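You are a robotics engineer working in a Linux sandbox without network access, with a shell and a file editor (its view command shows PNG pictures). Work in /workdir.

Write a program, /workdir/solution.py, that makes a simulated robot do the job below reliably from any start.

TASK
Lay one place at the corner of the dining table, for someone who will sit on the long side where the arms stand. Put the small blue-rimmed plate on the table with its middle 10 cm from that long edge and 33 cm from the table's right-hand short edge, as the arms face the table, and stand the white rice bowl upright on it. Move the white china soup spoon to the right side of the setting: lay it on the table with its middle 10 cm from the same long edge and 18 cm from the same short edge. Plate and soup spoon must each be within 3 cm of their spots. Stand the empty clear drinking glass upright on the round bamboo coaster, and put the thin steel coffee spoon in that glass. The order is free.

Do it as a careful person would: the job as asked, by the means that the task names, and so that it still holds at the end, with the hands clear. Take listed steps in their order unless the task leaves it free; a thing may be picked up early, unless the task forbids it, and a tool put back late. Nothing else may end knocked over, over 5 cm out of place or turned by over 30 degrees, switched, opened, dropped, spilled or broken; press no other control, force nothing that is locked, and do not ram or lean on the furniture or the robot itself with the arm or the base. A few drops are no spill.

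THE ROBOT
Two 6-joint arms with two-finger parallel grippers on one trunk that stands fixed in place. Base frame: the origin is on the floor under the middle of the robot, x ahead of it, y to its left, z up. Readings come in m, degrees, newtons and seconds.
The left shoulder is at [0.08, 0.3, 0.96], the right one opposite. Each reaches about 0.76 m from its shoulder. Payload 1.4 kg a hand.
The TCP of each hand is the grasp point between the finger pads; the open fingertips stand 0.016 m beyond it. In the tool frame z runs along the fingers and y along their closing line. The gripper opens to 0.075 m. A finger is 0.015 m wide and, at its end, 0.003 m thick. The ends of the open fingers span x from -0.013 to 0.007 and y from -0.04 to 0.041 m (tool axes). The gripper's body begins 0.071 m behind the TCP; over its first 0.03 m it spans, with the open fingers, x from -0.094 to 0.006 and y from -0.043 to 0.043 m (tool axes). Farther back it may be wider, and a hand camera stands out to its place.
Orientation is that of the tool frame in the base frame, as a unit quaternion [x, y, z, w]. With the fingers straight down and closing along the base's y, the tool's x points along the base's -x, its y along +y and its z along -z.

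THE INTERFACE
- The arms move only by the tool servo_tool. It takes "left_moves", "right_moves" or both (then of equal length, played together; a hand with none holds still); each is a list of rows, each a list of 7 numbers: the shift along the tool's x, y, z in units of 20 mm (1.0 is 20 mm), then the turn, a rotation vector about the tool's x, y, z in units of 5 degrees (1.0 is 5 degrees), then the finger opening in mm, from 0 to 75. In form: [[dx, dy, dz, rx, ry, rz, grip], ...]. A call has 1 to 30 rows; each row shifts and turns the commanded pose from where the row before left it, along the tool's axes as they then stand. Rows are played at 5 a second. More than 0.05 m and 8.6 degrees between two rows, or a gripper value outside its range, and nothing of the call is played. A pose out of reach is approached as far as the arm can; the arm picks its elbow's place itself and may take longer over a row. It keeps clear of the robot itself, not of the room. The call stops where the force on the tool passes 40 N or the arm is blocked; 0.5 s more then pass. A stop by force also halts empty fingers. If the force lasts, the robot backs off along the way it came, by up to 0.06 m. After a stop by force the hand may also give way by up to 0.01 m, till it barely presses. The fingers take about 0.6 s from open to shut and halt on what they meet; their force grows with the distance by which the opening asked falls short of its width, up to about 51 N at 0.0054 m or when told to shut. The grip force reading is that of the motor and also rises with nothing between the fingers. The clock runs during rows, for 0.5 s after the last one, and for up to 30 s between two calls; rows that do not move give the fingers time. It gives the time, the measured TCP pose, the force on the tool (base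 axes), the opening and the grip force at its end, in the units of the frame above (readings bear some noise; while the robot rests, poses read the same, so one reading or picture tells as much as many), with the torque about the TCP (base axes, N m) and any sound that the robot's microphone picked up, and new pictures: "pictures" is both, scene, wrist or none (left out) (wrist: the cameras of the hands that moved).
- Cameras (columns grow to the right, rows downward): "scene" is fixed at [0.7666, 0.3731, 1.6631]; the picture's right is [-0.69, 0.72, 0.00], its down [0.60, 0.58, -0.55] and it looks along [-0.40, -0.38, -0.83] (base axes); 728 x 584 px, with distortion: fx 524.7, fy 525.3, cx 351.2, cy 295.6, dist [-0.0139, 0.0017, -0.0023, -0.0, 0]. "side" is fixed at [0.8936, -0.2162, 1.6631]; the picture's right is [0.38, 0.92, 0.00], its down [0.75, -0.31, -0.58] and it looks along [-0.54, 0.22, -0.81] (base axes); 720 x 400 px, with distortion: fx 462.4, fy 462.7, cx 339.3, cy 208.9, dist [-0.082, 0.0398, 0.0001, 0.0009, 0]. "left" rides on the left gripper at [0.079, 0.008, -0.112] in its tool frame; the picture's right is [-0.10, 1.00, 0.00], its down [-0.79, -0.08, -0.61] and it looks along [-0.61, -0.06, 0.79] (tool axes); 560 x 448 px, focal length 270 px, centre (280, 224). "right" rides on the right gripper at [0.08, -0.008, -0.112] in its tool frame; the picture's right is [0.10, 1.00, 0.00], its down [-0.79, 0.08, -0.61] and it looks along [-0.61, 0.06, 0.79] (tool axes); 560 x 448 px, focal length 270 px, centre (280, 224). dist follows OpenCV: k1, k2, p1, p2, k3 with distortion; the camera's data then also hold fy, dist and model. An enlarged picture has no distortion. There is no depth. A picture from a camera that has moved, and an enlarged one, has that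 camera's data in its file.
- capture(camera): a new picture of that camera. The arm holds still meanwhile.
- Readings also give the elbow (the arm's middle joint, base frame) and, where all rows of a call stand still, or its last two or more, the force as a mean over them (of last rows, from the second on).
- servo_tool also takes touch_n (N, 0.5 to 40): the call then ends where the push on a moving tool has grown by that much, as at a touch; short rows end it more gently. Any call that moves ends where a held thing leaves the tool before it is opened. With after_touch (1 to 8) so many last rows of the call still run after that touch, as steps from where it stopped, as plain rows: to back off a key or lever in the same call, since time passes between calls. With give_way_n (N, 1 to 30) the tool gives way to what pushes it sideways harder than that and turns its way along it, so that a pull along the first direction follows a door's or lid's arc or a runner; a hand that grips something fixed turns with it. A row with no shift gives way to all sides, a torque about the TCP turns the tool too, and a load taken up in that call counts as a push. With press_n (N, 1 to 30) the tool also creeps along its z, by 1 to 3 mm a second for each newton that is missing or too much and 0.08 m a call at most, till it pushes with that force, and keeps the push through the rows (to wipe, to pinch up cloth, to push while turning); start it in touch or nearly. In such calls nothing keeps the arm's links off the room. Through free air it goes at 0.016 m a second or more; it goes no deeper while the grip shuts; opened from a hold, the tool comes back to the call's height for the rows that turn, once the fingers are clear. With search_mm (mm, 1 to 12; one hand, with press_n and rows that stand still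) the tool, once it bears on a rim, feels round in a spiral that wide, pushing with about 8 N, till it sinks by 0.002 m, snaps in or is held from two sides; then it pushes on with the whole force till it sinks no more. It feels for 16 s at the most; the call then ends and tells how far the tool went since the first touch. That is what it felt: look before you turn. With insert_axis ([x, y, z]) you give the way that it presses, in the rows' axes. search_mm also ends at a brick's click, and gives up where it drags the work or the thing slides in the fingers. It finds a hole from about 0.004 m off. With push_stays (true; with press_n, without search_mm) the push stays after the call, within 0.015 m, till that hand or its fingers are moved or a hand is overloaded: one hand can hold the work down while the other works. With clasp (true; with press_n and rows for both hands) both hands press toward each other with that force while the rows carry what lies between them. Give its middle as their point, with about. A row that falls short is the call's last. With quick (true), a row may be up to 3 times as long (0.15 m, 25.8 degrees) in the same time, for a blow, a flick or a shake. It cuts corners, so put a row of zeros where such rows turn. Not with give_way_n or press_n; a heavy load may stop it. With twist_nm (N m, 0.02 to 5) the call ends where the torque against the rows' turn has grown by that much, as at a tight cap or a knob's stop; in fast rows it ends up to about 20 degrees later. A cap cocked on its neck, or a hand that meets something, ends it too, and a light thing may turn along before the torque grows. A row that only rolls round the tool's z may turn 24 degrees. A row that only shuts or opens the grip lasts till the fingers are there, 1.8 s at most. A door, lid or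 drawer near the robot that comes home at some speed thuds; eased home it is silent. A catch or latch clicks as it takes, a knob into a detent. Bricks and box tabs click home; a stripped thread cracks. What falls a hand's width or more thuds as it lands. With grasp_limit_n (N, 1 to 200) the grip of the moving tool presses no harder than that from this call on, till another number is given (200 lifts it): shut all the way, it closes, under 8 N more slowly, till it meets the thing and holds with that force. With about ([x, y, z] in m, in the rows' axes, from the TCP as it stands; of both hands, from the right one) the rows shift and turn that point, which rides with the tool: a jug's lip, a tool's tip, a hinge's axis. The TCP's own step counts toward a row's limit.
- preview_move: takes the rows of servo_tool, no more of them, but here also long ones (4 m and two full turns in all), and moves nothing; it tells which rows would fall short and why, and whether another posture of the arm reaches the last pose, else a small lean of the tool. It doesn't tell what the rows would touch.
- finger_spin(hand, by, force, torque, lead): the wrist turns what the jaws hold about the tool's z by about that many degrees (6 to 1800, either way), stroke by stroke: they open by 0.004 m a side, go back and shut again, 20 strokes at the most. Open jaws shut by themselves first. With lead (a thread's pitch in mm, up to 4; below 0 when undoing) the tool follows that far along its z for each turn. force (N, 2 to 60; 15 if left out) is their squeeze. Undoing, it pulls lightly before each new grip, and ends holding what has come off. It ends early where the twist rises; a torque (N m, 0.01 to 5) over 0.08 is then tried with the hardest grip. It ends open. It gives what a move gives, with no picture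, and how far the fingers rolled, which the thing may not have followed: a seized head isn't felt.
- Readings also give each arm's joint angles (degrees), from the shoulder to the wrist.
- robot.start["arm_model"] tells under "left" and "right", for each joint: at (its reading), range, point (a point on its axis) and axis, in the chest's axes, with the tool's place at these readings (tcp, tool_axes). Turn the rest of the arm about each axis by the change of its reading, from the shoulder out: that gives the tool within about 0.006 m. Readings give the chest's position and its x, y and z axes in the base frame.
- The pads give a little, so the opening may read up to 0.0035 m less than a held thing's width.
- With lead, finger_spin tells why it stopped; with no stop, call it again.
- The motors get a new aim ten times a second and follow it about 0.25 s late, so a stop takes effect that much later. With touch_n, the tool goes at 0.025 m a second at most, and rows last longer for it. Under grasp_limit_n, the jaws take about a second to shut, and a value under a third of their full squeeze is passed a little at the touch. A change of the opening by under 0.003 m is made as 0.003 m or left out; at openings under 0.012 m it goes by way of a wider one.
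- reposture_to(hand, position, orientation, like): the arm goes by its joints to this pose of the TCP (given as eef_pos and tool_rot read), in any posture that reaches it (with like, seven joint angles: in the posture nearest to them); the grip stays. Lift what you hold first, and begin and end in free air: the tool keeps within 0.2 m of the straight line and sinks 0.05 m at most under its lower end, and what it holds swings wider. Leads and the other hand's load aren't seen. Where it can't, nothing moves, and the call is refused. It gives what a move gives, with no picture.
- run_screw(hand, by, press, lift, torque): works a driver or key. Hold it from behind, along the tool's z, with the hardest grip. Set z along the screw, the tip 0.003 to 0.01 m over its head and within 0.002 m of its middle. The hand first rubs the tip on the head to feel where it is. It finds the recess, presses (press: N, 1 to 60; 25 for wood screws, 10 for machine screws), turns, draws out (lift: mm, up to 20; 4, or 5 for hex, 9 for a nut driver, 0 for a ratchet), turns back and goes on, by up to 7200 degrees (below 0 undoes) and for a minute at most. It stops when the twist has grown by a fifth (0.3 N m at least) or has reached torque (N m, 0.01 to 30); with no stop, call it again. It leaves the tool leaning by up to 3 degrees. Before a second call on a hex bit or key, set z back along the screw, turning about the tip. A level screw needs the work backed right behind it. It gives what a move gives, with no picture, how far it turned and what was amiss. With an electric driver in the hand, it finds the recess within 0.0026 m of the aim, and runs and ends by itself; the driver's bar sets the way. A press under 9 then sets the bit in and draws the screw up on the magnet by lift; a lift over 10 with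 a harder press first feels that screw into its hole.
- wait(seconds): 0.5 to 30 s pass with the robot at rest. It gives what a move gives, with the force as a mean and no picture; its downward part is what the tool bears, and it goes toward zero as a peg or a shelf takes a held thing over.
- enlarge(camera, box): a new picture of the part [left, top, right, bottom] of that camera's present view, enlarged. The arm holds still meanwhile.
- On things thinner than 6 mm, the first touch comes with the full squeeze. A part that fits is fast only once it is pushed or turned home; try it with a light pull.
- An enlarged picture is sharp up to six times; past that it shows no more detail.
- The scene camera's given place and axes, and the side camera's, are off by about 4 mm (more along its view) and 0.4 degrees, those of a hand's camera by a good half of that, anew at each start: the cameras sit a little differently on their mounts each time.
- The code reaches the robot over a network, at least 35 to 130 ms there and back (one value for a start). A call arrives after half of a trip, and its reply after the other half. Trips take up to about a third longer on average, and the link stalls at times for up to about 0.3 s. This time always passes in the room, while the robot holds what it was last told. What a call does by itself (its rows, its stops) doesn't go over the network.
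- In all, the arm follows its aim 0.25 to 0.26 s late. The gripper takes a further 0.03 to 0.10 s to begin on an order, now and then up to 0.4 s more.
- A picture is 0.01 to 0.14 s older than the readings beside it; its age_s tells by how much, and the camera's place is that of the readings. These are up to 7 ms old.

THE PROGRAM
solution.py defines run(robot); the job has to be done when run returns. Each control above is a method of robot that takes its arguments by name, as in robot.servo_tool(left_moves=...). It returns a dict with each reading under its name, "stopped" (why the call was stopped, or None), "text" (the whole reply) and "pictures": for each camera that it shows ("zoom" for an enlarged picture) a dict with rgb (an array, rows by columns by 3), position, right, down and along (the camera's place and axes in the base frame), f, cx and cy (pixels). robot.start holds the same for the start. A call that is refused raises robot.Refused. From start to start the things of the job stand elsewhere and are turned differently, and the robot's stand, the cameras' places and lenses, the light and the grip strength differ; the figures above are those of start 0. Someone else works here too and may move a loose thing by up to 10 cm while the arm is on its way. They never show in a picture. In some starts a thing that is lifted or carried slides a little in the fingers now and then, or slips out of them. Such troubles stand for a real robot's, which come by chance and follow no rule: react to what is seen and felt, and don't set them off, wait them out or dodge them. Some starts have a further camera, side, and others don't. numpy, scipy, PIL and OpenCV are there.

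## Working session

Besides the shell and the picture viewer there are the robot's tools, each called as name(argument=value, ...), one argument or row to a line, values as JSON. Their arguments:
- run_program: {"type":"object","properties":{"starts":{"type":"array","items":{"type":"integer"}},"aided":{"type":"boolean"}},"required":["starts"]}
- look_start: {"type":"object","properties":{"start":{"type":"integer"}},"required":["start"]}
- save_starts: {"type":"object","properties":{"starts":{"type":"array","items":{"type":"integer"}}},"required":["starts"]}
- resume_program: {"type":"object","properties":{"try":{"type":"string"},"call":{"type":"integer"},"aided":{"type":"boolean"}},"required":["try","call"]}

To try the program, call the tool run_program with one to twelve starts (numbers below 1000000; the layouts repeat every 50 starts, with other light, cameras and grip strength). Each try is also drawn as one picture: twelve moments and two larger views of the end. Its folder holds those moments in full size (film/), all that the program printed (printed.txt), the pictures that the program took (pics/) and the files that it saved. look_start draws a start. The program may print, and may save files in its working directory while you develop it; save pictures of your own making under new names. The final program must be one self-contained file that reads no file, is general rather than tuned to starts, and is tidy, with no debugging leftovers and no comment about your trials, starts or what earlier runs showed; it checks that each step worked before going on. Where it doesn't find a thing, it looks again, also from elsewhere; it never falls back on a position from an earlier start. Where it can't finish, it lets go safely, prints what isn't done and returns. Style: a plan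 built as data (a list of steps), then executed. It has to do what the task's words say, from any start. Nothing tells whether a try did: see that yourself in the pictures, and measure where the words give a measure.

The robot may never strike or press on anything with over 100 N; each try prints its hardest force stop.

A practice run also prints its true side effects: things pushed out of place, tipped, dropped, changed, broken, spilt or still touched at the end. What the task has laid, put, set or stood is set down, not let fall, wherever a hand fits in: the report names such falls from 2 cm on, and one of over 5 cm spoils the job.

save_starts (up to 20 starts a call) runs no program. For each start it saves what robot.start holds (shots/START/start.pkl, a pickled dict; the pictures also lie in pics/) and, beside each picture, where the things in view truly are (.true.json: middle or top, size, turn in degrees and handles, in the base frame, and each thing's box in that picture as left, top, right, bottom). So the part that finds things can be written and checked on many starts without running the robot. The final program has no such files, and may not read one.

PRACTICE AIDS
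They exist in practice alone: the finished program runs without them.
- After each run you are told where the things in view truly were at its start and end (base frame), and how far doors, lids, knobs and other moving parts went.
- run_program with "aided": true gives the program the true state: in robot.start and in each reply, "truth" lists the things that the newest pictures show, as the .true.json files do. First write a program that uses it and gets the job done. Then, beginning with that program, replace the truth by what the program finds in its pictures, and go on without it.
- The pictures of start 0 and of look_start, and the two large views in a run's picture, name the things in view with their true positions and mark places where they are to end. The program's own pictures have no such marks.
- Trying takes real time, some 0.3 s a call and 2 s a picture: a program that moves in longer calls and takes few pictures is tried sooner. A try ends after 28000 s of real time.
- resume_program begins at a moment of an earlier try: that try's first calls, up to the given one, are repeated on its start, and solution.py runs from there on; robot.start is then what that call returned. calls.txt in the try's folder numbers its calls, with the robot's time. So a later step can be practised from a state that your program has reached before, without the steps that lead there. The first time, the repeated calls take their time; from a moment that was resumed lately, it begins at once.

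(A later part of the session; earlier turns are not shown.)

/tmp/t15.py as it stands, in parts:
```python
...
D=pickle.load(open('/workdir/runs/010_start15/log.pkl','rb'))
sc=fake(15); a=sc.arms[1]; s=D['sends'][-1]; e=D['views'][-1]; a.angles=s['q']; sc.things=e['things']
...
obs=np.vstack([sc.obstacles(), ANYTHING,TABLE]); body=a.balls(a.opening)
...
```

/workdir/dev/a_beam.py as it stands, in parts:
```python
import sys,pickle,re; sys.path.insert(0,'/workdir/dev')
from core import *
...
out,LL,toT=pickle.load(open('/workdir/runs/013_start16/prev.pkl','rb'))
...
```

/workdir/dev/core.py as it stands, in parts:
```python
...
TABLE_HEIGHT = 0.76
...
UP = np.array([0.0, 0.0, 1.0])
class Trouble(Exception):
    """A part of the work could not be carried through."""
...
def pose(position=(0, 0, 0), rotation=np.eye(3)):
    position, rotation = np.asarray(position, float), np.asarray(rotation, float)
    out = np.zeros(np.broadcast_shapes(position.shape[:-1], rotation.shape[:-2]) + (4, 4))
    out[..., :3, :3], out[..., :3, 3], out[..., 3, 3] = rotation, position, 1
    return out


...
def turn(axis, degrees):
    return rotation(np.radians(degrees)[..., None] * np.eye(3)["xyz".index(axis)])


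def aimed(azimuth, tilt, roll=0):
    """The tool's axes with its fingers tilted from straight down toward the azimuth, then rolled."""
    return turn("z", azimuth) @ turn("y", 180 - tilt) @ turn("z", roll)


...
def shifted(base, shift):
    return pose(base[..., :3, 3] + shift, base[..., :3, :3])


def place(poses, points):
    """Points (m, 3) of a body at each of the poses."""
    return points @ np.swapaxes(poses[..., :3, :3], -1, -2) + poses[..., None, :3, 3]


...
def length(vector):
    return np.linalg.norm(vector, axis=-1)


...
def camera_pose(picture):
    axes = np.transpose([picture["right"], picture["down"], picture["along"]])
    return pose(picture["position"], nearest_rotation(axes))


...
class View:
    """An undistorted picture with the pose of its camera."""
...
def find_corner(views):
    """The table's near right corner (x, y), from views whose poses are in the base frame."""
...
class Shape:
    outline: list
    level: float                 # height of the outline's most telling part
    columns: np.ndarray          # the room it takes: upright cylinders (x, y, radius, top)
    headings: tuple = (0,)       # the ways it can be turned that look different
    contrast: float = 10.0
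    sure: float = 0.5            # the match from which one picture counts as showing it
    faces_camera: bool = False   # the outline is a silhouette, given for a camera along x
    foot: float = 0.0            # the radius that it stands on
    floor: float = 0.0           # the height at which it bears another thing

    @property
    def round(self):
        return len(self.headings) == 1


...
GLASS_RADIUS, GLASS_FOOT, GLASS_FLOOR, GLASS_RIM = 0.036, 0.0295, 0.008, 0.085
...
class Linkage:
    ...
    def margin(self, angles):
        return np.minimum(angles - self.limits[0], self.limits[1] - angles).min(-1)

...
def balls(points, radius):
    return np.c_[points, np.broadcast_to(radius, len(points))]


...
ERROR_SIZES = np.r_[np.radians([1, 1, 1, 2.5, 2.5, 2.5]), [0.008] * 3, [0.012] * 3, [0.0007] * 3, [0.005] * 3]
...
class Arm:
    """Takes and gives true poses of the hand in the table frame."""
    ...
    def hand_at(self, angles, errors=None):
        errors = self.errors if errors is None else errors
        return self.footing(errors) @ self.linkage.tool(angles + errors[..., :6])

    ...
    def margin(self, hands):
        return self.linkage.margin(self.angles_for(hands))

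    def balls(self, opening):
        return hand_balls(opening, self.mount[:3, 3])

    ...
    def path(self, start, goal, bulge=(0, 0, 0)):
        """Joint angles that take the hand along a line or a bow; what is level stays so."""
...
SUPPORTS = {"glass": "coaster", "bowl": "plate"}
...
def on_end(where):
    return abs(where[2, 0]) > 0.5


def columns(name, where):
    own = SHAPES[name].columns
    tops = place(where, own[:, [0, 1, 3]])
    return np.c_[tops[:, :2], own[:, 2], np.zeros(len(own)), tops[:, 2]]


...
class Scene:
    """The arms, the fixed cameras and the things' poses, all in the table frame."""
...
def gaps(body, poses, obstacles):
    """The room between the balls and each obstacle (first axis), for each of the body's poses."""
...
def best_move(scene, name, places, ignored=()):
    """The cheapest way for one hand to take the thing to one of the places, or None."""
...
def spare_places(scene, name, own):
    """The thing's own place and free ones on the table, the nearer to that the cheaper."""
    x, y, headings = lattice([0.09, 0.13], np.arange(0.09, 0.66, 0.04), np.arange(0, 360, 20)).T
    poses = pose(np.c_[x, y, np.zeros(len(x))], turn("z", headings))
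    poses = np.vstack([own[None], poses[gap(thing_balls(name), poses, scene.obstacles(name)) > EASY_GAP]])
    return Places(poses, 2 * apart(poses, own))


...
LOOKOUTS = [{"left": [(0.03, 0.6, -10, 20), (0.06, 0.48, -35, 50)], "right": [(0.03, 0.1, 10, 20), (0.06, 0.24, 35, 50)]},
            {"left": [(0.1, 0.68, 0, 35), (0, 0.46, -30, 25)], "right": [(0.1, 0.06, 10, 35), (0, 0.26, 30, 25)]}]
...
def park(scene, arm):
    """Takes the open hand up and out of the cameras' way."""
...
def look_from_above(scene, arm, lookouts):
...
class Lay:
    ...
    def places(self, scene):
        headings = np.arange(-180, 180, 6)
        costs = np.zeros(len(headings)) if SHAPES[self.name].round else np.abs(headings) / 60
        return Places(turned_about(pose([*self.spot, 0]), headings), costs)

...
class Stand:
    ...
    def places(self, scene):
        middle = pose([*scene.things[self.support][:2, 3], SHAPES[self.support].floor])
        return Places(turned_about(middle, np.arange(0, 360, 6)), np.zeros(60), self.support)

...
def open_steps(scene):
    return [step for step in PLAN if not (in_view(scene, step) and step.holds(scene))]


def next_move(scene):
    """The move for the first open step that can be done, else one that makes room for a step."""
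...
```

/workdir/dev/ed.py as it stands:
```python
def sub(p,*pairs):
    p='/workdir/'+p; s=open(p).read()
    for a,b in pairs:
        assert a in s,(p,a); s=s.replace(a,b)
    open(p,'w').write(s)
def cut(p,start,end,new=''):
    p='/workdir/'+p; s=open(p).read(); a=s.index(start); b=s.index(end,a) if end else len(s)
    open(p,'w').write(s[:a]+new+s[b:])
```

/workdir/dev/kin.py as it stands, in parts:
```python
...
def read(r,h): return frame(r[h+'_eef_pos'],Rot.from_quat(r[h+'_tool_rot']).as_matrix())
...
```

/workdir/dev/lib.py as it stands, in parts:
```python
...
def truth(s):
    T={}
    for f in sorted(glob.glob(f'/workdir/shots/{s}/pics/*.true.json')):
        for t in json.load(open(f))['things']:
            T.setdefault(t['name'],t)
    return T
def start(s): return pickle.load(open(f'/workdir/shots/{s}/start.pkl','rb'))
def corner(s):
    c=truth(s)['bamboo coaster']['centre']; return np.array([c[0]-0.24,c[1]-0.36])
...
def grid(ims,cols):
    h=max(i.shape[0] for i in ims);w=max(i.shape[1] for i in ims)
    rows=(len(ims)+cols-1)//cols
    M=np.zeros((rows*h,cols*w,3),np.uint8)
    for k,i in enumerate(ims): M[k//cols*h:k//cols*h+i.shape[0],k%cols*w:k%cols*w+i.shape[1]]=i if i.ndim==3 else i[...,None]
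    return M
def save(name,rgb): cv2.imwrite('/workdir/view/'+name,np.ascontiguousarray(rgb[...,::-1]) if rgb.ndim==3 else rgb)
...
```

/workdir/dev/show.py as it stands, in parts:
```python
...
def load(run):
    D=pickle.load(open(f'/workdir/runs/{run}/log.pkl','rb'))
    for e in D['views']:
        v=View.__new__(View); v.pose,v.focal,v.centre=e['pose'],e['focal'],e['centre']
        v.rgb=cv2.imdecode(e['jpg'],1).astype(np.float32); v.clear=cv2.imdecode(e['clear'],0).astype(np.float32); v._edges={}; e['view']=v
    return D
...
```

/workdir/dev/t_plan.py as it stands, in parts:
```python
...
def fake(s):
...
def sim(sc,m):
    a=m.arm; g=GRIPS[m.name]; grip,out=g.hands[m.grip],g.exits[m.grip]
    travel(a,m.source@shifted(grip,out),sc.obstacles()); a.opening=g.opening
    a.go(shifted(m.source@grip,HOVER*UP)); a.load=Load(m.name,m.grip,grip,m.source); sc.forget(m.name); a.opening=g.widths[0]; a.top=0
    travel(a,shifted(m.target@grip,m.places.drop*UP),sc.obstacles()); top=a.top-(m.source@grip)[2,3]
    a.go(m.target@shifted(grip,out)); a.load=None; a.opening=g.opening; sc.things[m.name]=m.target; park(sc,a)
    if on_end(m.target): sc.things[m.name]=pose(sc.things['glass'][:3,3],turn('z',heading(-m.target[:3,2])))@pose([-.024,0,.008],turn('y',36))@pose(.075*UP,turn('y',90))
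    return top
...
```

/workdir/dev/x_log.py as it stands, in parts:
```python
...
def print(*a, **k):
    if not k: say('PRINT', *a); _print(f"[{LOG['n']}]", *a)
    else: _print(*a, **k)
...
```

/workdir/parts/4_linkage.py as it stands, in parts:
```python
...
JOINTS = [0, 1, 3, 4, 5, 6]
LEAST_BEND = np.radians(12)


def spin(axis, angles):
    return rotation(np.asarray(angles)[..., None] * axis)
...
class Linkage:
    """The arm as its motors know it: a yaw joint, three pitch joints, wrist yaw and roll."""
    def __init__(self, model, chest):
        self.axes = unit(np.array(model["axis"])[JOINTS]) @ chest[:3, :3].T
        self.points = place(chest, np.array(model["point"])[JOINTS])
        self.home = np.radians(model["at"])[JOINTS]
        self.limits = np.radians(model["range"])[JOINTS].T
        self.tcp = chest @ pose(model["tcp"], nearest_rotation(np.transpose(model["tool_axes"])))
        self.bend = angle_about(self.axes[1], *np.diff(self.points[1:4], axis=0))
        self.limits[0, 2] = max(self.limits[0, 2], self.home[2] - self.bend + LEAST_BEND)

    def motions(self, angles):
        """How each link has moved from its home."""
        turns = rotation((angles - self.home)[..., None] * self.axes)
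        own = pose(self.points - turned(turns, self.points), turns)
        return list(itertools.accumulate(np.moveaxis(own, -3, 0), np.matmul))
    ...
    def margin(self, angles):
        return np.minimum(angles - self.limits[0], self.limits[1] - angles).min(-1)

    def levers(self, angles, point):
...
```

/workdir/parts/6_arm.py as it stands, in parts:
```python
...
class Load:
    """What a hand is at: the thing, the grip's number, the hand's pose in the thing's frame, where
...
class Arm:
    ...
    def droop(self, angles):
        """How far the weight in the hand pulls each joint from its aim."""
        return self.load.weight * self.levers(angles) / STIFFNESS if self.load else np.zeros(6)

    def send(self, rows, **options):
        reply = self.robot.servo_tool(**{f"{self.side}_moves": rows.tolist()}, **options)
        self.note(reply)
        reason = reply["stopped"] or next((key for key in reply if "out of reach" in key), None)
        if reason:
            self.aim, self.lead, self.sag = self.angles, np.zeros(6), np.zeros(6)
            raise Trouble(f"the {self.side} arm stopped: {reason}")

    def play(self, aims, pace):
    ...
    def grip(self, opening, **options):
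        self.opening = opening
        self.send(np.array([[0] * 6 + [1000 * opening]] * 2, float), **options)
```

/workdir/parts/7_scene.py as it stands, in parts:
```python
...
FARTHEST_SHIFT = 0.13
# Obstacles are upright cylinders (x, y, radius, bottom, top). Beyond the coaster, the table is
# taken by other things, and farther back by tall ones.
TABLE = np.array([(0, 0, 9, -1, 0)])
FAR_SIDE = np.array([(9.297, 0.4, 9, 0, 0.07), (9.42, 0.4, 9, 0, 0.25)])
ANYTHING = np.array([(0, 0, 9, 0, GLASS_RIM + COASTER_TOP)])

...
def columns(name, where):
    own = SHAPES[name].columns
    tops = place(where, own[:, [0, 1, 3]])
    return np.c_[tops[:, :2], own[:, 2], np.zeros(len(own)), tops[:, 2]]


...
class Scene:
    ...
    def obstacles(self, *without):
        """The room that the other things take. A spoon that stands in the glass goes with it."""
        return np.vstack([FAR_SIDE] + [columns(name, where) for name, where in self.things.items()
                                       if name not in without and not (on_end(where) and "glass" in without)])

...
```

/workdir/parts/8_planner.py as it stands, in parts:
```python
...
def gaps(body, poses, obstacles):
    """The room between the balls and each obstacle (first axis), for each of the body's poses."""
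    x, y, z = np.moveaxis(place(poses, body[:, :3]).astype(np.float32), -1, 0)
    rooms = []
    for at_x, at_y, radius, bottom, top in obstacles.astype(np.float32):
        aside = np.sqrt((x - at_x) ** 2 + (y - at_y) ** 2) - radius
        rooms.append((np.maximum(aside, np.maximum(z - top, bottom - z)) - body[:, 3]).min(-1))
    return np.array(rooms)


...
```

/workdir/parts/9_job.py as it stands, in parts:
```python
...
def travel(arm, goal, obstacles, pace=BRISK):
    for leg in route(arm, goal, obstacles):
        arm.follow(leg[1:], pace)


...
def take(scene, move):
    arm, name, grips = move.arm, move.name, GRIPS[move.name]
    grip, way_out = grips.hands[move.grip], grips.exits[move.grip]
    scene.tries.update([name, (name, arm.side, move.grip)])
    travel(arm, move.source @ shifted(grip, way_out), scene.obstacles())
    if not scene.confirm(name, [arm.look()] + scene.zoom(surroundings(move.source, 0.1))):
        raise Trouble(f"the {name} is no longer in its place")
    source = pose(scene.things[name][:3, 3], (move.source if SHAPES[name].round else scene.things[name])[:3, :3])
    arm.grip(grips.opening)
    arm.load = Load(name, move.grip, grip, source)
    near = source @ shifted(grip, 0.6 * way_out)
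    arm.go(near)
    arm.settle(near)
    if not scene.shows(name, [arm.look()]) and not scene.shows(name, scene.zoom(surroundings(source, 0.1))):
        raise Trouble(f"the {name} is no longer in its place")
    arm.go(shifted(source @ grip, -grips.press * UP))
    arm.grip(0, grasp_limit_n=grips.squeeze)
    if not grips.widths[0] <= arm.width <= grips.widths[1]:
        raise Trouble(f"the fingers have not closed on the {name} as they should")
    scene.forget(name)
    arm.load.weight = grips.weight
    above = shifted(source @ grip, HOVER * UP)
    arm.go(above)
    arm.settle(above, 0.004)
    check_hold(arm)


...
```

```bash
cd /workdir && sed -n '/^\[ 7[4-8]/p' runs/010_start15/log.txt | sed 's/  */ /g' | cut -c1-210; cat >> /tmp/t15.py <<'E'
import core
sc2=fake(15); 
importlib=__import__('importlib')
src=open('/workdir/runs/010_start15/solution.py').read().split('# ---- development')[0]; G={}; exec(src,G)
d=lib.start(15); c=D['corner']
b=G['Arm'](types.SimpleNamespace(start=d),'right',pose([*-c,-.76])); print(b.mount[:3,3]); b.errors=a.errors; b.angles=a.angles
sc.arms[1]=b; b.follow=lambda *x:print('follow'); G['park'](sc,b)
E
python /tmp/t15.py 2>&1 | tail -4
```

```text
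[ 74 112.8] r travel<put<run at [239.9 357.8 222.9] miss [-0.4 1. 2.3] [ 0. -0.1 -0. ] w 5.8 F [-2.0, -2.1, 2.8]
[ 75 112.8] r look 0 change [0. 0. 0.] [0. 0. 0.] sd [1.1 1. 1.1]
[ 77 112.8] confirm notice_moves<put<run plate OK [210.3 548.5 0. ] 0 [[0.86, 1.0], [0.68, 1.0]] true@77 [210. 550. 11.] yaw 0.0 tilt 0 foot 0
[ 77 112.8] confirm notice_moves<put<run bowl OK [225.7 161.2 0. ] 0 [[0.8, 1.0], [0.89, 1.0]] true@77 [225. 160. 28.] yaw -91.0 tilt 0 foot 0
[ 77 112.8] confirm notice_moves<put<run coaster OK [240.3 358.9 0. ] 0 [[0.39, 1.0], [0.42, 1.0]] true@77 [240. 360. 3.] yaw 0.0 tilt 0 foot 0
[ 77 112.8] confirm notice_moves<put<run soup spoon OK [ 49.8 513.4 0. ] 91 [[0.95, 1.0], [0.93, 1.0]] true@77 [ 50. 515. 9.] yaw 90.0 tilt 0 foot 0
[ 77 112.8] confirm notice_moves<put<run glass OK [239.5 356.8 6. ] 24 [[0.47, 1.0], [0.55, 1.0]] true@77 [240. 357. 49.] yaw -5.0 tilt 0 foot 6
[ 78 114.6] r go<settle<put at [240.2 357.3 221.1] miss [-0.2 0.5 0.5] [ 0.2 -0.1 0.2] w 5.8 F [-0.2, 1.2, 2.0]
  File "<string>", line 1120, in park
  File "<string>", line 1105, in travel
  File "<string>", line 1089, in route
Trouble: no clear way for the right hand
```

```bash
cd /workdir && sed -i 's/; G\[.park.\](sc,b)$//' /tmp/t15.py && cat >> /tmp/t15.py <<'E'
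print(b.mount, b.balls(.075)[-8:], np.degrees(b.linkage.limits))
body=b.balls(.075); a=b
goal = pose(a.base + turn("z", -22) @ [0.27, 0, 0.1], aimed(-22, 20))
print(gaps(body,np.array([a.hand,goal]),obs).T[:,[0,1,-3,-2,-1]]*1e3)
for rise in (0,.03,.07,.13):
    up=shifted(a.hand,rise*UP); P=np.vstack([a.path(a.hand,up),a.path(up,goal)])
    print(rise,np.degrees(a.linkage.margin(P)).min(),gaps(body,a.hand_at(P),obs).min(1)[[0,1,-3,-2,-1]]*1e3)
try: G['route'](a,goal,obs[:-1])
except Exception as e: print(e)
E
python /tmp/t15.py 2>&1 | tail -24
```

```text
0.03 15.27929097444283 [ 76.   198.99  31.52 -64.96  24.96]
0.07 15.27929097444283 [ 76.   198.99  31.52 -64.96  24.96]
0.13 15.27929097444283 [ 76.   198.99  31.52 -64.96  24.96]
1
[ 0.08 -0.01 -0.11]
[[ 0.1  -0.79 -0.61  0.08]
 [ 1.    0.08  0.06 -0.01]
 [-0.   -0.61  0.79 -0.11]
 [ 0.    0.    0.    1.  ]] [[ 0.    0.   -0.11  0.01]
 [ 0.01 -0.   -0.11  0.01]
 [ 0.03 -0.   -0.11  0.01]
 [ 0.04 -0.   -0.11  0.01]
 [ 0.06 -0.01 -0.11  0.01]
 [ 0.07 -0.01 -0.11  0.01]
 [ 0.08 -0.01 -0.11  0.01]
 [ 0.08 -0.01 -0.11  0.02]] [[-148.    -88.     25.75  -88.      2.   -118.  ]
 [ 173.    118.    175.     88.    178.    118.  ]]
[[ 76.   198.99  31.53 -59.94  19.94]
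 [321.69 444.58 393.73 151.25 242.25]]
0 15.279290974442805 [ 76.   198.99  31.52 -63.67  19.94]
0.03 15.279290974442805 [ 76.   198.99  31.52 -65.06  19.94]
0.07 15.279290974442805 [ 76.   198.99  31.52 -64.06  19.94]
0.13 15.279290974442805 [ 76.   198.99  31.52 -63.42  19.94]
no clear way for the right hand
```

```bash
cd /workdir && cat > /tmp/e1.py <<'E'
import sys; sys.path.insert(0,'/workdir/dev')
from ed import *
sub('parts/4_linkage.py',
("LEAST_BEND = np.radians(12)\n", '''LEAST_BEND = np.radians(12)
# The beam that the arms stand on: its middle, from the chest, and half its size.
BEAM_MIDDLE, BEAM_HALF = np.array([0.04, 0, -0.128]), np.array([0.121, 0.43, 0.03])
'''),
('''self.bend + LEAST_BEND)
''','''self.bend + LEAST_BEND)
        self.beam = chest[:3, 3] + BEAM_MIDDLE
        # What could meet the beam (link, point, room it needs): the wrist, the camera and the gripper's body.
        on_hand = place(self.tcp, np.array([(0.08, 0, -0.112), (-0.094, 0.043, -0.1), (-0.094, -0.043, -0.1)]))
        self.bulges = [(2, self.points[3], 0.052), (3, self.points[4], 0.068), *zip([5] * 3, on_hand, (0.04, 0.02, 0.02))]
'''),
('''        return np.minimum(angles - self.limits[0], self.limits[1] - angles).min(-1)
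''','''        """How far the joints can turn before they meet their limits, or the arm the beam."""
        margin = np.minimum(angles - self.limits[0], self.limits[1] - angles).min(-1)
        motions = self.motions(angles)
        for link, point, room in self.bulges:
            outside = np.abs(place(motions[link], point[None])[..., 0, :] - self.beam) - BEAM_HALF
            margin = np.minimum(margin, (length(np.maximum(outside, 0)) - room) / 0.15)
        return margin
'''))
sub('parts/7_scene.py',
("(x, y, radius, bottom, top)","(x, y, radius, top)"),
("[(0, 0, 9, -1, 0)]","[(0, 0, 9, 0)]"),
("[(9.297, 0.4, 9, 0, 0.07), (9.42, 0.4, 9, 0, 0.25)]","[(9.297, 0.4, 9, 0.07), (9.42, 0.4, 9, 0.25)]"),
("[(0, 0, 9, 0, GLASS_RIM","[(0, 0, 9, GLASS_RIM"),
("own[:, 2], np.zeros(len(own)), tops","own[:, 2], tops"))
sub('parts/8_planner.py',
("at_x, at_y, radius, bottom, top in","at_x, at_y, radius, top in"),
("np.maximum(aside, np.maximum(z - top, bottom - z))","np.maximum(aside, z - top)"))
sub('parts/9_job.py',
('''    travel(arm, move.source @ shifted(grip, way_out), scene.obstacles())
''','''    arm.grip(grips.opening)
    travel(arm, move.source @ shifted(grip, way_out), scene.obstacles())
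'''),
('''    arm.grip(grips.opening)
    arm.load = Load(''','''    arm.load = Load('''))
sub('parts/6_arm.py',
('''        reason = reply["stopped"] or next((key for key in reply if "out of reach" in key), None)
        if reason:
            self.aim, self.lead, self.sag = self.angles, np.zeros(6), np.zeros(6)
            raise Trouble(f"the {self.side} arm stopped: {reason}")
''','''        if reply["stopped"]:
            self.aim, self.lead, self.sag = self.angles, np.zeros(6), np.zeros(6)
            raise Trouble(reply["stopped"])
        if any("out of reach" in key for key in reply):
            self.aim = self.angles + self.lead + self.sag - self.droop(self.angles)
            raise Trouble(f"the {self.side} arm has fallen short")
'''))
E
python /tmp/e1.py && python dev/build.py && grep -h STOPPED runs/0*/log.txt | cut -c1-330; cat >> dev/a_beam.py <<'E'
print('====')
d=pickle.load(open('/workdir/shots/16/start.pkl','rb'))
ch=toT@pose(d['chest position'],np.transpose(d['chest axes'])); NL={s:Linkage(d['arm_model'][s],ch) for s in Ls}
m=np.array([np.degrees(NL[s].margin(q)) for s,q,t in out]); print('bad',np.sort(m[bad])[-8:],'good<0',(m[~bad]<0).sum(),(~bad).sum())
E
python dev/a_beam.py | sed -n '/====/,$p'; python dev/t_plan.py 16 13 15 1 4
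```

```text
[ 98 150.8] STOPPED stopped in row 4 (left hand): the held thing left the tool; the commanded pose is now the measured one
[126 197.0] STOPPED stopped in row 14 (left hand): the force on the tool passed its limit at 40 N (the readings are from after the stop); the commanded pose is now the measured one
[ 90 138.2] STOPPED stopped in row 8 (right hand): the held thing left the tool; the commanded pose is now the measured one
0 15 3 | 1 25 0 | 2 24 0 | 3 10 9 | 4 7 0 | 5 0 0 | 6 0 0 | 7 0 0 | 8 0 0 | ====
bad [-6.  -5.8 -5.6 -5.6 -5.1 -4.2 -3.9 -2.6] good<0 48 610
16 | glass l 0.1 t50 z3 | coffee r 0.7 t10 z20 | soup s r 0.0 t10 z3 h0 | plate l 1.3 t62 z3 | bowl r 1.5 t20 z4  1s
13 | glass r 0.1 t45 z3 | coffee r 1.4 t0 z2 | coffee r 0.3 t0 z21 | soup s r 0.4 t30 z3 h0 | plate l 0.9 t62 z2 | bowl r 1.5 t20 z4  3s
15 | glass r 0.1 t50 z3 | coffee r 0.5 t15 z20 | soup s r 0.6 t35 z3 h0 | plate l 0.9 t62 z3 | bowl r 1.5 t20 z4  1s
 1 | glass r 0.1 t50 z7 | coffee r 0.3 t5 z21 | soup s r 0.5 t25 z3 h12 | plate l 1.0 t62 z2 | bowl r 1.5 t20 z4  1s
 4 | glass r 0.1 t50 z7 | coffee r 0.3 t0 z21 | soup s r 0.5 t25 z2 h12 | plate l 0.9 t62 z3 | bowl r 1.5 t20 z4  1s
```

```bash
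cd /workdir && python - <<'E'
import sys; sys.path.insert(0,'dev')
import lib,numpy as np
N={'plate':'small plate','bowl':'child rice bowl','glass':'juice glass','soup spoon':'china spoon','coffee spoon':'coffee spoon'}
for s in range(40):
    c=lib.corner(s);T=lib.truth(s); d=lib.start(s)
    print(f'{s:2d}',np.round(c*100).astype(int),'side' in d['pictures'],*[f"{n[:2]}({(T[t]['centre'][0]-c[0])*1e3:.0f} {(T[t]['centre'][1]-c[1])*1e3:.0f}"+(f" {T[t]['yaw']:.0f})" if 'spoon' in n else ')') for n,t in N.items()])
E
grep -h "MOVED" runs/0{07,08,09,10}*/log.txt | grep -v "tea\|garlic" | sed 's/  */ /g' | cut -c1-110 | head -30
```

```text
 0 [ 36 -38] True pl(205 579) bo(222 180) gl(94 97) so(20 539 90) co(101 258 103)
 1 [ 36 -38] True pl(206 558) bo(222 180) gl(225 54) so(73 494 90) co(109 339 136)
 2 [ 36 -33] True pl(206 601) bo(207 149) gl(57 91) so(20 516 90) co(106 314 149)
 3 [ 36 -33] True pl(210 550) bo(226 148) gl(63 120) so(47 541 90) co(101 313 73)
 4 [ 36 -38] True pl(210 550) bo(222 180) gl(226 53) so(141 394 90) co(74 192 -94)
 5 [ 41 -33] True pl(208 542) bo(222 180) gl(238 36) so(41 510 90) co(48 168 72)
 6 [ 36 -33] True pl(210 550) bo(222 156) gl(53 74) so(39 496 90) co(47 318 -125)
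 7 [ 36 -28] True pl(192 559) bo(235 183) gl(63 53) so(48 551 90) co(60 281 -173)
 8 [ 36 -38] True pl(210 550) bo(234 106) gl(69 124) so(80 382 90) co(66 212 -173)
 9 [ 41 -28] True pl(172 543) bo(237 149) gl(35 110) so(51 433 90) co(114 325 93)
10 [ 41 -28] True pl(238 531) bo(222 180) gl(100 103) so(46 455 90) co(70 225 2)
11 [ 41 -33] True pl(210 550) bo(230 105) gl(39 41) so(36 522 90) co(62 214 -60)
12 [ 36 -28] True pl(210 550) bo(205 145) gl(63 121) so(137 377 90) co(41 293 -127)
13 [ 36 -38] True pl(210 550) bo(222 93) gl(73 80) so(60 536 90) co(143 263 -5)
14 [ 36 -38] True pl(210 550) bo(231 148) gl(110 52) so(18 514 90) co(66 286 43)
15 [ 41 -38] True pl(210 550) bo(225 160) gl(39 83) so(50 515 90) co(92 299 -163)
16 [ 31 -33] True pl(210 536) bo(216 130) gl(51 76) so(65 431 90) co(88 215 108)
17 [ 41 -33] True pl(210 550) bo(222 180) gl(143 62) so(38 504 90) co(44 262 -119)
18 [ 36 -38] True pl(213 576) bo(234 143) gl(67 125) so(47 514 90) co(75 247 43)
19 [ 36 -33] True pl(239 547) bo(178 114) gl(36 122) so(88 461 90) co(63 242 169)
20 [ 36 -38] True pl(159 529) bo(239 144) gl(84 122) so(19 566 90) co(103 291 24)
21 [ 31 -28] True pl(210 550) bo(238 148) gl(46 102) so(68 418 90) co(90 242 -85)
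22 [ 36 -28] True pl(205 574) bo(217 173) gl(232 49) so(61 337 90) co(118 245 -92)
23 [ 31 -33] True pl(210 550) bo(218 172) gl(236 49) so(80 521 90) co(97 367 1)
24 [ 36 -28] True pl(210 550) bo(215 111) gl(51 51) so(24 555 90) co(43 262 -114)
25 [ 36 -33] True pl(179 528) bo(220 144) gl(81 82) so(56 422 90) co(88 319 -7)
26 [ 31 -38] True pl(210 550) bo(241 174) gl(94 187) so(81 552 90) co(131 330 115)
27 [ 41 -38] True pl(210 550) bo(243 137) gl(104 112) so(65 555 90) co(107 262 -64)
28 [ 36 -28] True pl(210 550) bo(230 130) gl(39 83) so(125 362 90) co(52 315 88)
29 [ 36 -33] True pl(225 616) bo(218 165) gl(39 133) so(23 575 90) co(57 278 86)
30 [ 31 -33] True pl(210 550) bo(239 171) gl(110 59) so(39 471 90) co(89 285 -131)
31 [ 41 -33] True pl(204 587) bo(222 98) gl(64 31) so(99 369 90) co(54 208 0)
32 [ 36 -28] True pl(166 526) bo(228 130) gl(84 118) so(41 571 90) co(36 309 -100)
33 [ 36 -38] True pl(210 550) bo(212 130) gl(93 123) so(98 577 90) co(58 297 -34)
34 [ 31 -38] True pl(210 550) bo(222 180) gl(80 101) so(55 498 90) co(81 370 4)
35 [ 36 -38] True pl(217 552) bo(222 180) gl(180 60) so(57 383 90) co(39 172 -68)
36 [ 36 -28] True pl(210 550) bo(209 136) gl(61 115) so(25 530 90) co(48 332 43)
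37 [ 41 -28] True pl(194 558) bo(196 163) gl(189 35) so(63 418 90) co(18 194 82)
38 [ 31 -28] True pl(194 591) bo(221 124) gl(70 113) so(50 593 90) co(83 307 -126)
39 [ 36 -38] True pl(155 645) bo(234 164) gl(133 36) so(78 348 90) co(19 304 -84)
[ 93 139.0] MOVED small plate since 92 [27. 59. 0.] yaw 179.0 179.0 tilt 0
[136 224.7] MOVED child rice bowl since 135 [-43. -61. 0.] yaw 154.0 153.0 tilt 0
[ 57 88.2] MOVED coffee spoon since 56 [ 9. -24. 0.] yaw 72.0 72.0 tilt 0
[ 58 88.2] MOVED coffee spoon since 57 [ 8. -20. 0.] yaw 72.0 72.0 tilt 0
[ 59 88.2] MOVED coffee spoon since 58 [ 3. -8. 0.] yaw 72.0 72.0 tilt 0
[135 217.1] MOVED child rice bowl since 134 [32. 42. 0.] yaw -66.0 -67.0 tilt 0
[135 212.6] MOVED small plate since 134 [12. 58. 0.] yaw 0.0 1.0 tilt 0
[136 212.6] MOVED small plate since 135 [ 3. 13. 0.] yaw 1.0 1.0 tilt 0
[ 44 71.3] MOVED coffee spoon since 43 [ 47. -24. 0.] yaw 43.0 44.0 tilt 0
[ 18 31.9] MOVED juice glass since 17 [88. 30. 0.] yaw -28.0 -28.0 tilt 0
[ 18 31.4] MOVED juice glass since 17 [86. -7. 0.] yaw 100.0 101.0 tilt 0
[ 19 31.4] MOVED juice glass since 18 [11. -1. 0.] yaw 101.0 101.0 tilt 1
[ 18 34.2] MOVED juice glass since 17 [ 45. -45. 0.] yaw 8.0 8.0 tilt 0
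[ 45 75.1] MOVED coffee spoon since 44 [-4. 52. 0.] yaw 24.0 21.0 tilt 0
```

save_starts(
  starts=[150,251,352,453,554,655,756,857,958,1059,20060,30161,40262,50363,60464,70565,80666,90767,100868,900969],
)

```text
shots/150: start.pkl, pics/000_scene.true.json, pics/000_right.true.json, pics/000_left.true.json, pics/000_side.true.json
shots/251: start.pkl, pics/000_scene.true.json, pics/000_right.true.json, pics/000_left.true.json, pics/000_side.true.json
shots/352: start.pkl, pics/000_scene.true.json, pics/000_right.true.json, pics/000_left.true.json, pics/000_side.true.json
shots/453: start.pkl, pics/000_scene.true.json, pics/000_right.true.json, pics/000_left.true.json, pics/000_side.true.json
shots/554: start.pkl, pics/000_scene.true.json, pics/000_right.true.json, pics/000_left.true.json, pics/000_side.true.json
shots/655: start.pkl, pics/000_scene.true.json, pics/000_right.true.json, pics/000_left.true.json, pics/000_side.true.json
shots/756: start.pkl, pics/000_scene.true.json, pics/000_right.true.json, pics/000_left.true.json, pics/000_side.true.json
shots/857: start.pkl, pics/000_scene.true.json, pics/000_right.true.json, pics/000_left.true.json, pics/000_side.true.json
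shots/958: start.pkl, pics/000_scene.true.json, pics/000_right.true.json, pics/000_left.true.json, pics/000_side.true.json
shots/1059: start.pkl, pics/000_scene.true.json, pics/000_right.true.json, pics/000_left.true.json, pics/000_side.true.json
shots/20060: start.pkl, pics/000_scene.true.json, pics/000_right.true.json, pics/000_left.true.json, pics/000_side.true.json
shots/30161: start.pkl, pics/000_scene.true.json, pics/000_right.true.json, pics/000_left.true.json, pics/000_side.true.json
shots/40262: start.pkl, pics/000_scene.true.json, pics/000_right.true.json, pics/000_left.true.json, pics/000_side.true.json
shots/50363: start.pkl, pics/000_scene.true.json, pics/000_right.true.json, pics/000_left.true.json, pics/000_side.true.json
shots/60464: start.pkl, pics/000_scene.true.json, pics/000_right.true.json, pics/000_left.true.json, pics/000_side.true.json
shots/70565: start.pkl, pics/000_scene.true.json, pics/000_right.true.json, pics/000_left.true.json, pics/000_side.true.json
shots/80666: start.pkl, pics/000_scene.true.json, pics/000_right.true.json, pics/000_left.true.json, pics/000_side.true.json
shots/90767: start.pkl, pics/000_scene.true.json, pics/000_right.true.json, pics/000_left.true.json, pics/000_side.true.json
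shots/100868: start.pkl, pics/000_scene.true.json, pics/000_right.true.json, pics/000_left.true.json, pics/000_side.true.json
shots/900969: start.pkl, pics/000_scene.true.json, pics/000_right.true.json, pics/000_left.true.json, pics/000_side.true.json
```

```bash
cd /workdir && cat dev/t_corner.py dev/t_find.py | head -70
```

```text
import sys,time; sys.path.insert(0,'/workdir/dev')
import lib
from core import *
np.set_printoptions(precision=1,suppress=True,linewidth=200)
E=[];N=[]
for s in range(40):
    d=lib.start(s); c=lib.corner(s); P={k:p for k,p in d['pictures'].items() if k in('scene','side')}
    assert all(p['model']=='radial' for p in P.values())
    t=time.time()
    for ks in(['scene'],['side'],['scene','side']):
        e=(find_corner([View(P[k],camera_pose(P[k])) for k in ks])-c)*1e3; E.append(e)
        if abs(e).max()>16: print(s,ks,e)
    for k in P:
        v=View(P[k],pose([*-c,-.76])@camera_pose(P[k])); p0=v.pose
        cov,n=register(v,np.diag([0.008] * 3 + [0.01] * 3) ** 2,(10,5,3),3); N.append(np.r_[n,(v.pose-p0)[:3,3]*1e3,np.degrees(rotation_between(p0,v.pose)),np.sqrt(np.diag(cov))[:3]*1e3])
print(np.std(E,0),time.time()-t); N=np.array(N); print(N.min(0),N.mean(0),N.std(0),sep='\n')
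import sys,time; sys.path.insert(0,'/workdir/dev')
import lib
from core import *
np.set_printoptions(precision=2,suppress=True,linewidth=200)
N={'plate':'small plate','bowl':'child rice bowl','coaster':'bamboo coaster','glass':'juice glass','soup spoon':'china spoon','coffee spoon':'coffee spoon'}
cams=sys.argv[1].split(','); names=sys.argv[2].split(',') if len(sys.argv)>2 else list(N)
R={n:[] for n in names}
for s in range(40):
    d=lib.start(s); c=lib.corner(s); T=lib.truth(s)
    V=list(fixed_views({k:d['pictures'][k] for k in cams},c).values())
    for n in names:
        t0=time.time(); sh=SHAPES[n]; t=T[N[n]]; tp=np.array(t['centre'][:2])-c
        C=[refine(sh,V,p) for p in proposals(sh,V,0,8)]
        ev=[evidence(sh,V,p) for p in C]; tot=np.array([sum(e) for e in ev])
        err=np.array([length(p[:2,3]-tp) for p in C]); good=err<0.008
        if 'spoon' in n: good&=np.array([abs((heading(p[:3,0])-t['yaw']+180)%360-180)<10 for p in C])
        g=tot[good].max() if good.any() else 0; b=tot[err>0.02].max() if (err>0.02).any() else 0
        i=np.where(good,tot,-1).argmax()
        R[n].append((g,b,*(C[i][:2,3]-tp)*1e3*good.any(),time.time()-t0))
        if g<b+0.1*len(cams): print(s,n,'true',tp,np.array(ev[i]) if good.any() else None,'false',C[np.where(err>.02,tot,-1).argmax()][:2,3],np.array(ev[np.where(err>.02,tot,-1).argmax()]))
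for n in names:
    r=np.array(R[n]); print(n,'true',np.percentile(r[:,0],[0,10,50]),'false',np.percentile(r[:,1],[50,90,100]),'err',r[:,2:4].mean(0),r[:,2:4].std(0),abs(r[:,2:4]).max(),'t',r[:,4].mean().round(2))
```

```bash
cd /workdir && ls shots | wc -l && cat > dev/t_init.py <<'E'
"""start-up perception on saved starts: corner, fixed camera fit, mount fit"""
import sys,os,types; sys.path.insert(0,'/workdir/dev')
import lib
from core import *
np.set_printoptions(precision=1,suppress=True,linewidth=200)
E=[];M=[]
for s in sorted(map(int,os.listdir('/workdir/shots'))):
    if s<50 and len(sys.argv)<2: continue
    d=lib.start(s); c=lib.corner(s); P={k:p for k,p in d['pictures'].items() if k in('scene','side')}
    for ks in(['scene'],['scene','side']):
        e=(find_corner([View(P[k],camera_pose(P[k])) for k in ks])-c)*1e3; E.append(e)
        if abs(e).max()>16: print(s,ks,e)
    for h,y in(('left',.008),('right',-.008)):
        a=Arm(types.SimpleNamespace(start=d),h,pose([*-c,-.76])); M.append((a.mount[:3,3]-[.0795,y,-.112])*1e3)
print('corner',np.std(E,0),np.abs(E).max(0),'mount',np.mean(M,0),np.std(M,0),np.abs(M).max(0))
E
python dev/t_init.py
```

```text
60
251 ['scene'] [14. 18.]
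corner [5.6 6.3] [14. 18.] mount [-0.3 -0.2  0.3] [2.1 1.7 2.2] [4.3 3.9 4.1]
```

```bash
cd /workdir && cat > dev/t_stress.py <<'E'
"""offline planner stress test on synthetic layouts with a thing moved: python dev/t_stress.py first count [any]"""
import sys; sys.path.insert(0,'/workdir/dev')
from t_plan import *
LAY=[{n:np.r_[np.array(lib.truth(s)[t]['centre'][:2])-lib.corner(s),lib.truth(s)[t]['yaw']] for n,t in N.items()} for s in range(40)]
D0=lib.start(0)
BY=np.array([(.35,.09,.025,.04),(.35,.2,.035,.06),(.325,.34,.028,.046),(.325,.41,.028,.046),(.355,.55,.025,.04)])
def at(v): return pose([v[0],v[1],0],turn('z',v[2]))
def free(things,n,w,g):
    obs=np.vstack([BY]+[columns(m,o) for m,o in things.items() if m!=n and not on_end(o)]); own=columns(n,w)
    return (length(own[:,None,:2]-obs[None,:,:2])-own[:,None,2]-obs[None,:,2]).min()>g and (own[:,:2]-own[:,2:3]*.6).min()>0
def make(seed):
    r=np.random.default_rng(seed); c=np.array([r.choice([.31,.36,.41]),r.choice([-.38,-.33,-.28])])
    sc=Scene.__new__(Scene); sc.robot=types.SimpleNamespace(start=D0); sc.tries=Counter(); sc.things={}
    sc.arms=[Arm(sc.robot,h,pose([*-c,-TABLE_HEIGHT])) for h in('left','right')]
    for a in sc.arms:
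        def follow(path,pace,a=a): a.angles=path[-1]+r.normal(0,.002,6); a.top=max(getattr(a,'top',0),a.hand_at(path)[:,2,3].max())
        a.follow=follow; a.look=lambda:None; a.errors=r.normal(0,1,18)*ERROR_SIZES*.7; a.mount=shifted(a.mount,r.normal(0,.002,3))
    for a in sc.arms: park(sc,a)
    for L in LOOKOUTS:
        for a in sc.arms: look_from_above(sc,a,L[a.side])
    sc.things={'coaster':at([.24,.36,0])}
    for n in('plate','bowl','glass','soup spoon','coffee spoon'):
        while True:
            v=LAY[r.integers(40)][n]+np.r_[r.normal(0,.006,2),r.uniform(-180,180) if n=='coffee spoon' else 0]
            if free(sc.things,n,at(v),.008): sc.things[n]=at(v); break
    return sc,r,c
def shove(sc,r,n):
    for _ in range(200):
        d=r.uniform(.04,.1)*turn('z',r.uniform(0,360))[:,0]; w=shifted(sc.things[n],d)
        if all(free(sc.things,n,shifted(sc.things[n],d*k),.008) for k in(.5,1)): sc.things[n]=w; return f'[{n} ->{w[0,3]*1e3:.0f},{w[1,3]*1e3:.0f}] '
    return ''
def trial(seed,anything=False):
    line='';worst=0; k=0
    try:
        sc,r,c=make(seed); line=f'{c} '; when=r.integers(0,6); first=dict(sc.things)
        for k in range(14):
            m=next_move(sc)
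            if m is None: break
            if k==when:
                loose=[n for n,w in sc.things.items() if w[2,3]<.001 and not on_end(w) and not any(SUPPORTS.get(o)==n and v[2,3]>.001 for o,v in sc.things.items())]
                line+=shove(sc,r,r.choice(loose) if anything else m.name); continue
            top=sim(sc,m); worst=max(worst,m.cost); line+=f"{m.name[:3]}.{m.arm.side[0]}{m.cost:.1f}z{top*100:.0f} "
    except Trouble as e: return line+f'TROUBLE {e}',9,k
    return (line+' OPEN '+str([s.name for s in open_steps(sc)]),9,k) if open_steps(sc) else (line,worst,k)
if __name__=='__main__':
    W=[]
    for seed in range(int(sys.argv[1]),int(sys.argv[1])+int(sys.argv[2])):
        line,w,k=trial(seed,len(sys.argv)>3); W.append((w,k))
        if w>4 or k>8 or sys.argv[2]=='1': print(seed,line,flush=True)
    W=np.array(W); print('worst cost pct',np.percentile(W[:,0],[50,90,99]),'rounds',np.bincount(W[:,1].astype(int)))
E
python - <<'E'
import sys; sys.path.insert(0,'/workdir/dev')
from ed import *
sub('dev/t_plan.py',("    travel(a,m.source@shifted(grip,out),sc.obstacles()); a.opening=g.opening","    a.opening=g.opening; travel(a,m.source@shifted(grip,out),sc.obstacles())"))
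E
export OMP_NUM_THREADS=1 OPENBLAS_NUM_THREADS=1; (timeout 560 python dev/t_stress.py 0 120 > /tmp/s1.txt 2>&1 &  timeout 560 python dev/t_stress.py 1000 120 any > /tmp/s2.txt 2>&1; wait); cat /tmp/s1.txt /tmp/s2.txt | cut -c1-220
```

```text
68 [ 0.36 -0.33] gla.r0.1z3 cof.l1.7z3 [coffee spoon ->155,352] sou.r0.6z2  OPEN ['coffee spoon', 'plate', 'bowl']
99 [ 0.41 -0.33] gla.r0.1z3 cof.l1.9z3 [coffee spoon ->133,355] cof.l2.2z2 cof.r0.3z21 sou.l4.4z2 sou.r0.3z3 pla.l0.9z2 bow.r1.5z4 
worst cost pct [1.5  2.83 4.33] rounds [ 0  0  0  0  1 12 72 31  3  1]
1001 [ 0.41 -0.33] gla.r0.1z3 cof.r1.9z3 [bowl ->176,156] cof.r1.8z20 sou.r5.5z3 pla.l0.9z3 bow.r1.5z4 
1002 [ 0.36 -0.33] [coaster ->178,344] gla.r0.1z3 cof.r0.3z21 sou.r1.6z2  OPEN ['plate', 'bowl']
1047 [ 0.31 -0.33] [coaster ->181,410] gla.l0.1z3 cof.r2.5z21 sou.r0.8z3 gla.l0.8z3 gla.l0.1z4 gla.l0.8z3 gla.l0.1z4 gla.l0.8z3 gla.l0.1z4 gla.l0.8z3 gla.l0.1z4 gla.l0.8z3 gla.l0.1z4  OPEN ['coffee spoon', 'plate', 'bowl
1053 [ 0.31 -0.28] [coaster ->158,333] gla.l0.1z3 sou.l0.4z4  OPEN ['coffee spoon', 'plate', 'bowl']
1054 [ 0.31 -0.38] gla.l0.1z3 cof.r1.4z3 [soup spoon ->174,393] cof.r0.3z21 pla.r3.9z4 bow.r1.5z4  OPEN ['soup spoon']
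1061 [ 0.41 -0.33] gla.r0.1z3 TROUBLE no clear way for the right hand
1077 [ 0.41 -0.28] [coaster ->204,378] gla.l0.1z3 cof.l3.8z3 cof.l0.6z21 sou.l1.6z3 gla.l0.7z3 gla.l0.1z4 gla.l0.7z3 gla.l0.1z4 gla.l0.7z3 gla.l0.1z4 gla.l0.7z3 gla.l0.1z4 gla.l0.7z3  OPEN ['glass', 'coffee spoon', 'plat
1098 [ 0.36 -0.33] gla.l0.1z3 cof.r1.1z20 sou.r0.6z3 pla.l1.0z2 [soup spoon ->171,246] bow.r1.5z4  OPEN ['soup spoon']
1102 [ 0.36 -0.33] [coffee spoon ->123,197] gla.r0.1z3 cof.r4.7z3 cof.r0.3z21 sou.r0.8z3 pla.l1.1z3 bow.r1.5z4 
worst cost pct [1.52 3.06 9.  ] rounds [ 0  1  0  1  1 13 50 45  7  0  0  0  0  2]
```

```bash
cd /workdir && cat > /tmp/t2.py <<'E'
import sys; sys.path.insert(0,'/workdir/dev')
import t_stress; from t_stress import *
import traceback
keep={}
mk=t_stress.make
def mk2(s): r=mk(s); keep['sc']=r[0]; return r
t_stress.make=mk2
sm=t_stress.sim
def sm2(sc,m):
    keep['m']=m
    try: return sm(sc,m)
    except Trouble: print(''.join(traceback.format_exc().splitlines(True)[3:7])); raise
t_stress.sim=sm2
def top(sc):
    im=np.full((340,700,3),60,np.uint8)
    for n,w in sc.things.items():
        for x,y,r,t in columns(n,w): cv2.circle(im,(int(y*1e3),int(x*1e3)),int(r*1e3),(255,255,255),1)
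    return im
ims=[]
for seed,anyt in((68,0),(1054,1),(1098,1),(1061,1)):
    print(trial(seed,anyt)); sc=keep['sc']; ims.append(top(sc))
    for st in open_steps(sc)[:1]:
        pl=st.places(sc)
        print(st.name,{o:(lambda m:m and round(m.cost,1))(best_move(sc,st.name,pl,(o,))) for o in sc.things if o!=st.name})
        sp=spare_places(sc,st.name,sc.things[st.name]); print(' spare',len(sp.poses),{o:(lambda m:m and round(m.cost,1))(best_move(sc,st.name,sp,(o,))) for o in sc.things if o!=st.name})
lib.save('g.png',lib.grid(ims,2))
E
python /tmp/t2.py
```

```text
("[ 0.36 -0.33] gla.r0.1z3 cof.l1.7z3 [coffee spoon ->155,352] sou.r0.6z2  OPEN ['coffee spoon', 'plate', 'bowl']", 9, 4)
coffee spoon {'coaster': None, 'plate': None, 'bowl': None, 'glass': None, 'soup spoon': None}
 spare 140 {'coaster': None, 'plate': None, 'bowl': None, 'glass': None, 'soup spoon': None}
("[ 0.31 -0.38] gla.l0.1z3 cof.r1.4z3 [soup spoon ->174,393] cof.r0.3z21 pla.r3.9z4 bow.r1.5z4  OPEN ['soup spoon']", 9, 6)
soup spoon {'coaster': None, 'glass': None, 'coffee spoon': None, 'plate': None, 'bowl': None}
 spare 297 {'coaster': None, 'glass': None, 'coffee spoon': None, 'plate': None, 'bowl': None}
("[ 0.36 -0.33] gla.l0.1z3 cof.r1.1z20 sou.r0.6z3 pla.l1.0z2 [soup spoon ->171,246] bow.r1.5z4  OPEN ['soup spoon']", 9, 6)
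soup spoon {'coaster': None, 'glass': None, 'coffee spoon': None, 'plate': np.float64(1.0), 'bowl': None}
 spare 297 {'coaster': None, 'glass': None, 'coffee spoon': None, 'plate': np.float64(1.1), 'bowl': None}
                ~~^^^^^^
  File "/workdir/dev/t_plan.py", line 24, in sim
    travel(a,shifted(m.target@grip,m.places.drop*UP),sc.obstacles()); top=a.top-(m.source@grip)[2,3]
    ~~~~~~^^^^^^^^^^^^^^^^^^^^^^^^^^^^^^^^^^^^^^^^^^^^^^^^^^^^^^^^^^

('[ 0.41 -0.33] gla.r0.1z3 TROUBLE no clear way for the right hand', 9, 1)Traceback (most recent call last):
  File "/tmp/t2.py", line 24, in <module>
    print(st.name,{o:(lambda m:m and round(m.cost,1))(best_move(sc,st.name,pl,(o,))) for o in sc.things if o!=st.name})
                                                      ~~~~~~~~~^^^^^^^^^^^^^^^^^^^^
  File "/workdir/dev/core.py", line 1025, in best_move
    sources = turned_about(scene.things[name], np.arange(0, 360, 6) if SHAPES[name].round else [0])
                           ~~~~~~~~~~~~^^^^^^
KeyError: 'coffee spoon'
```

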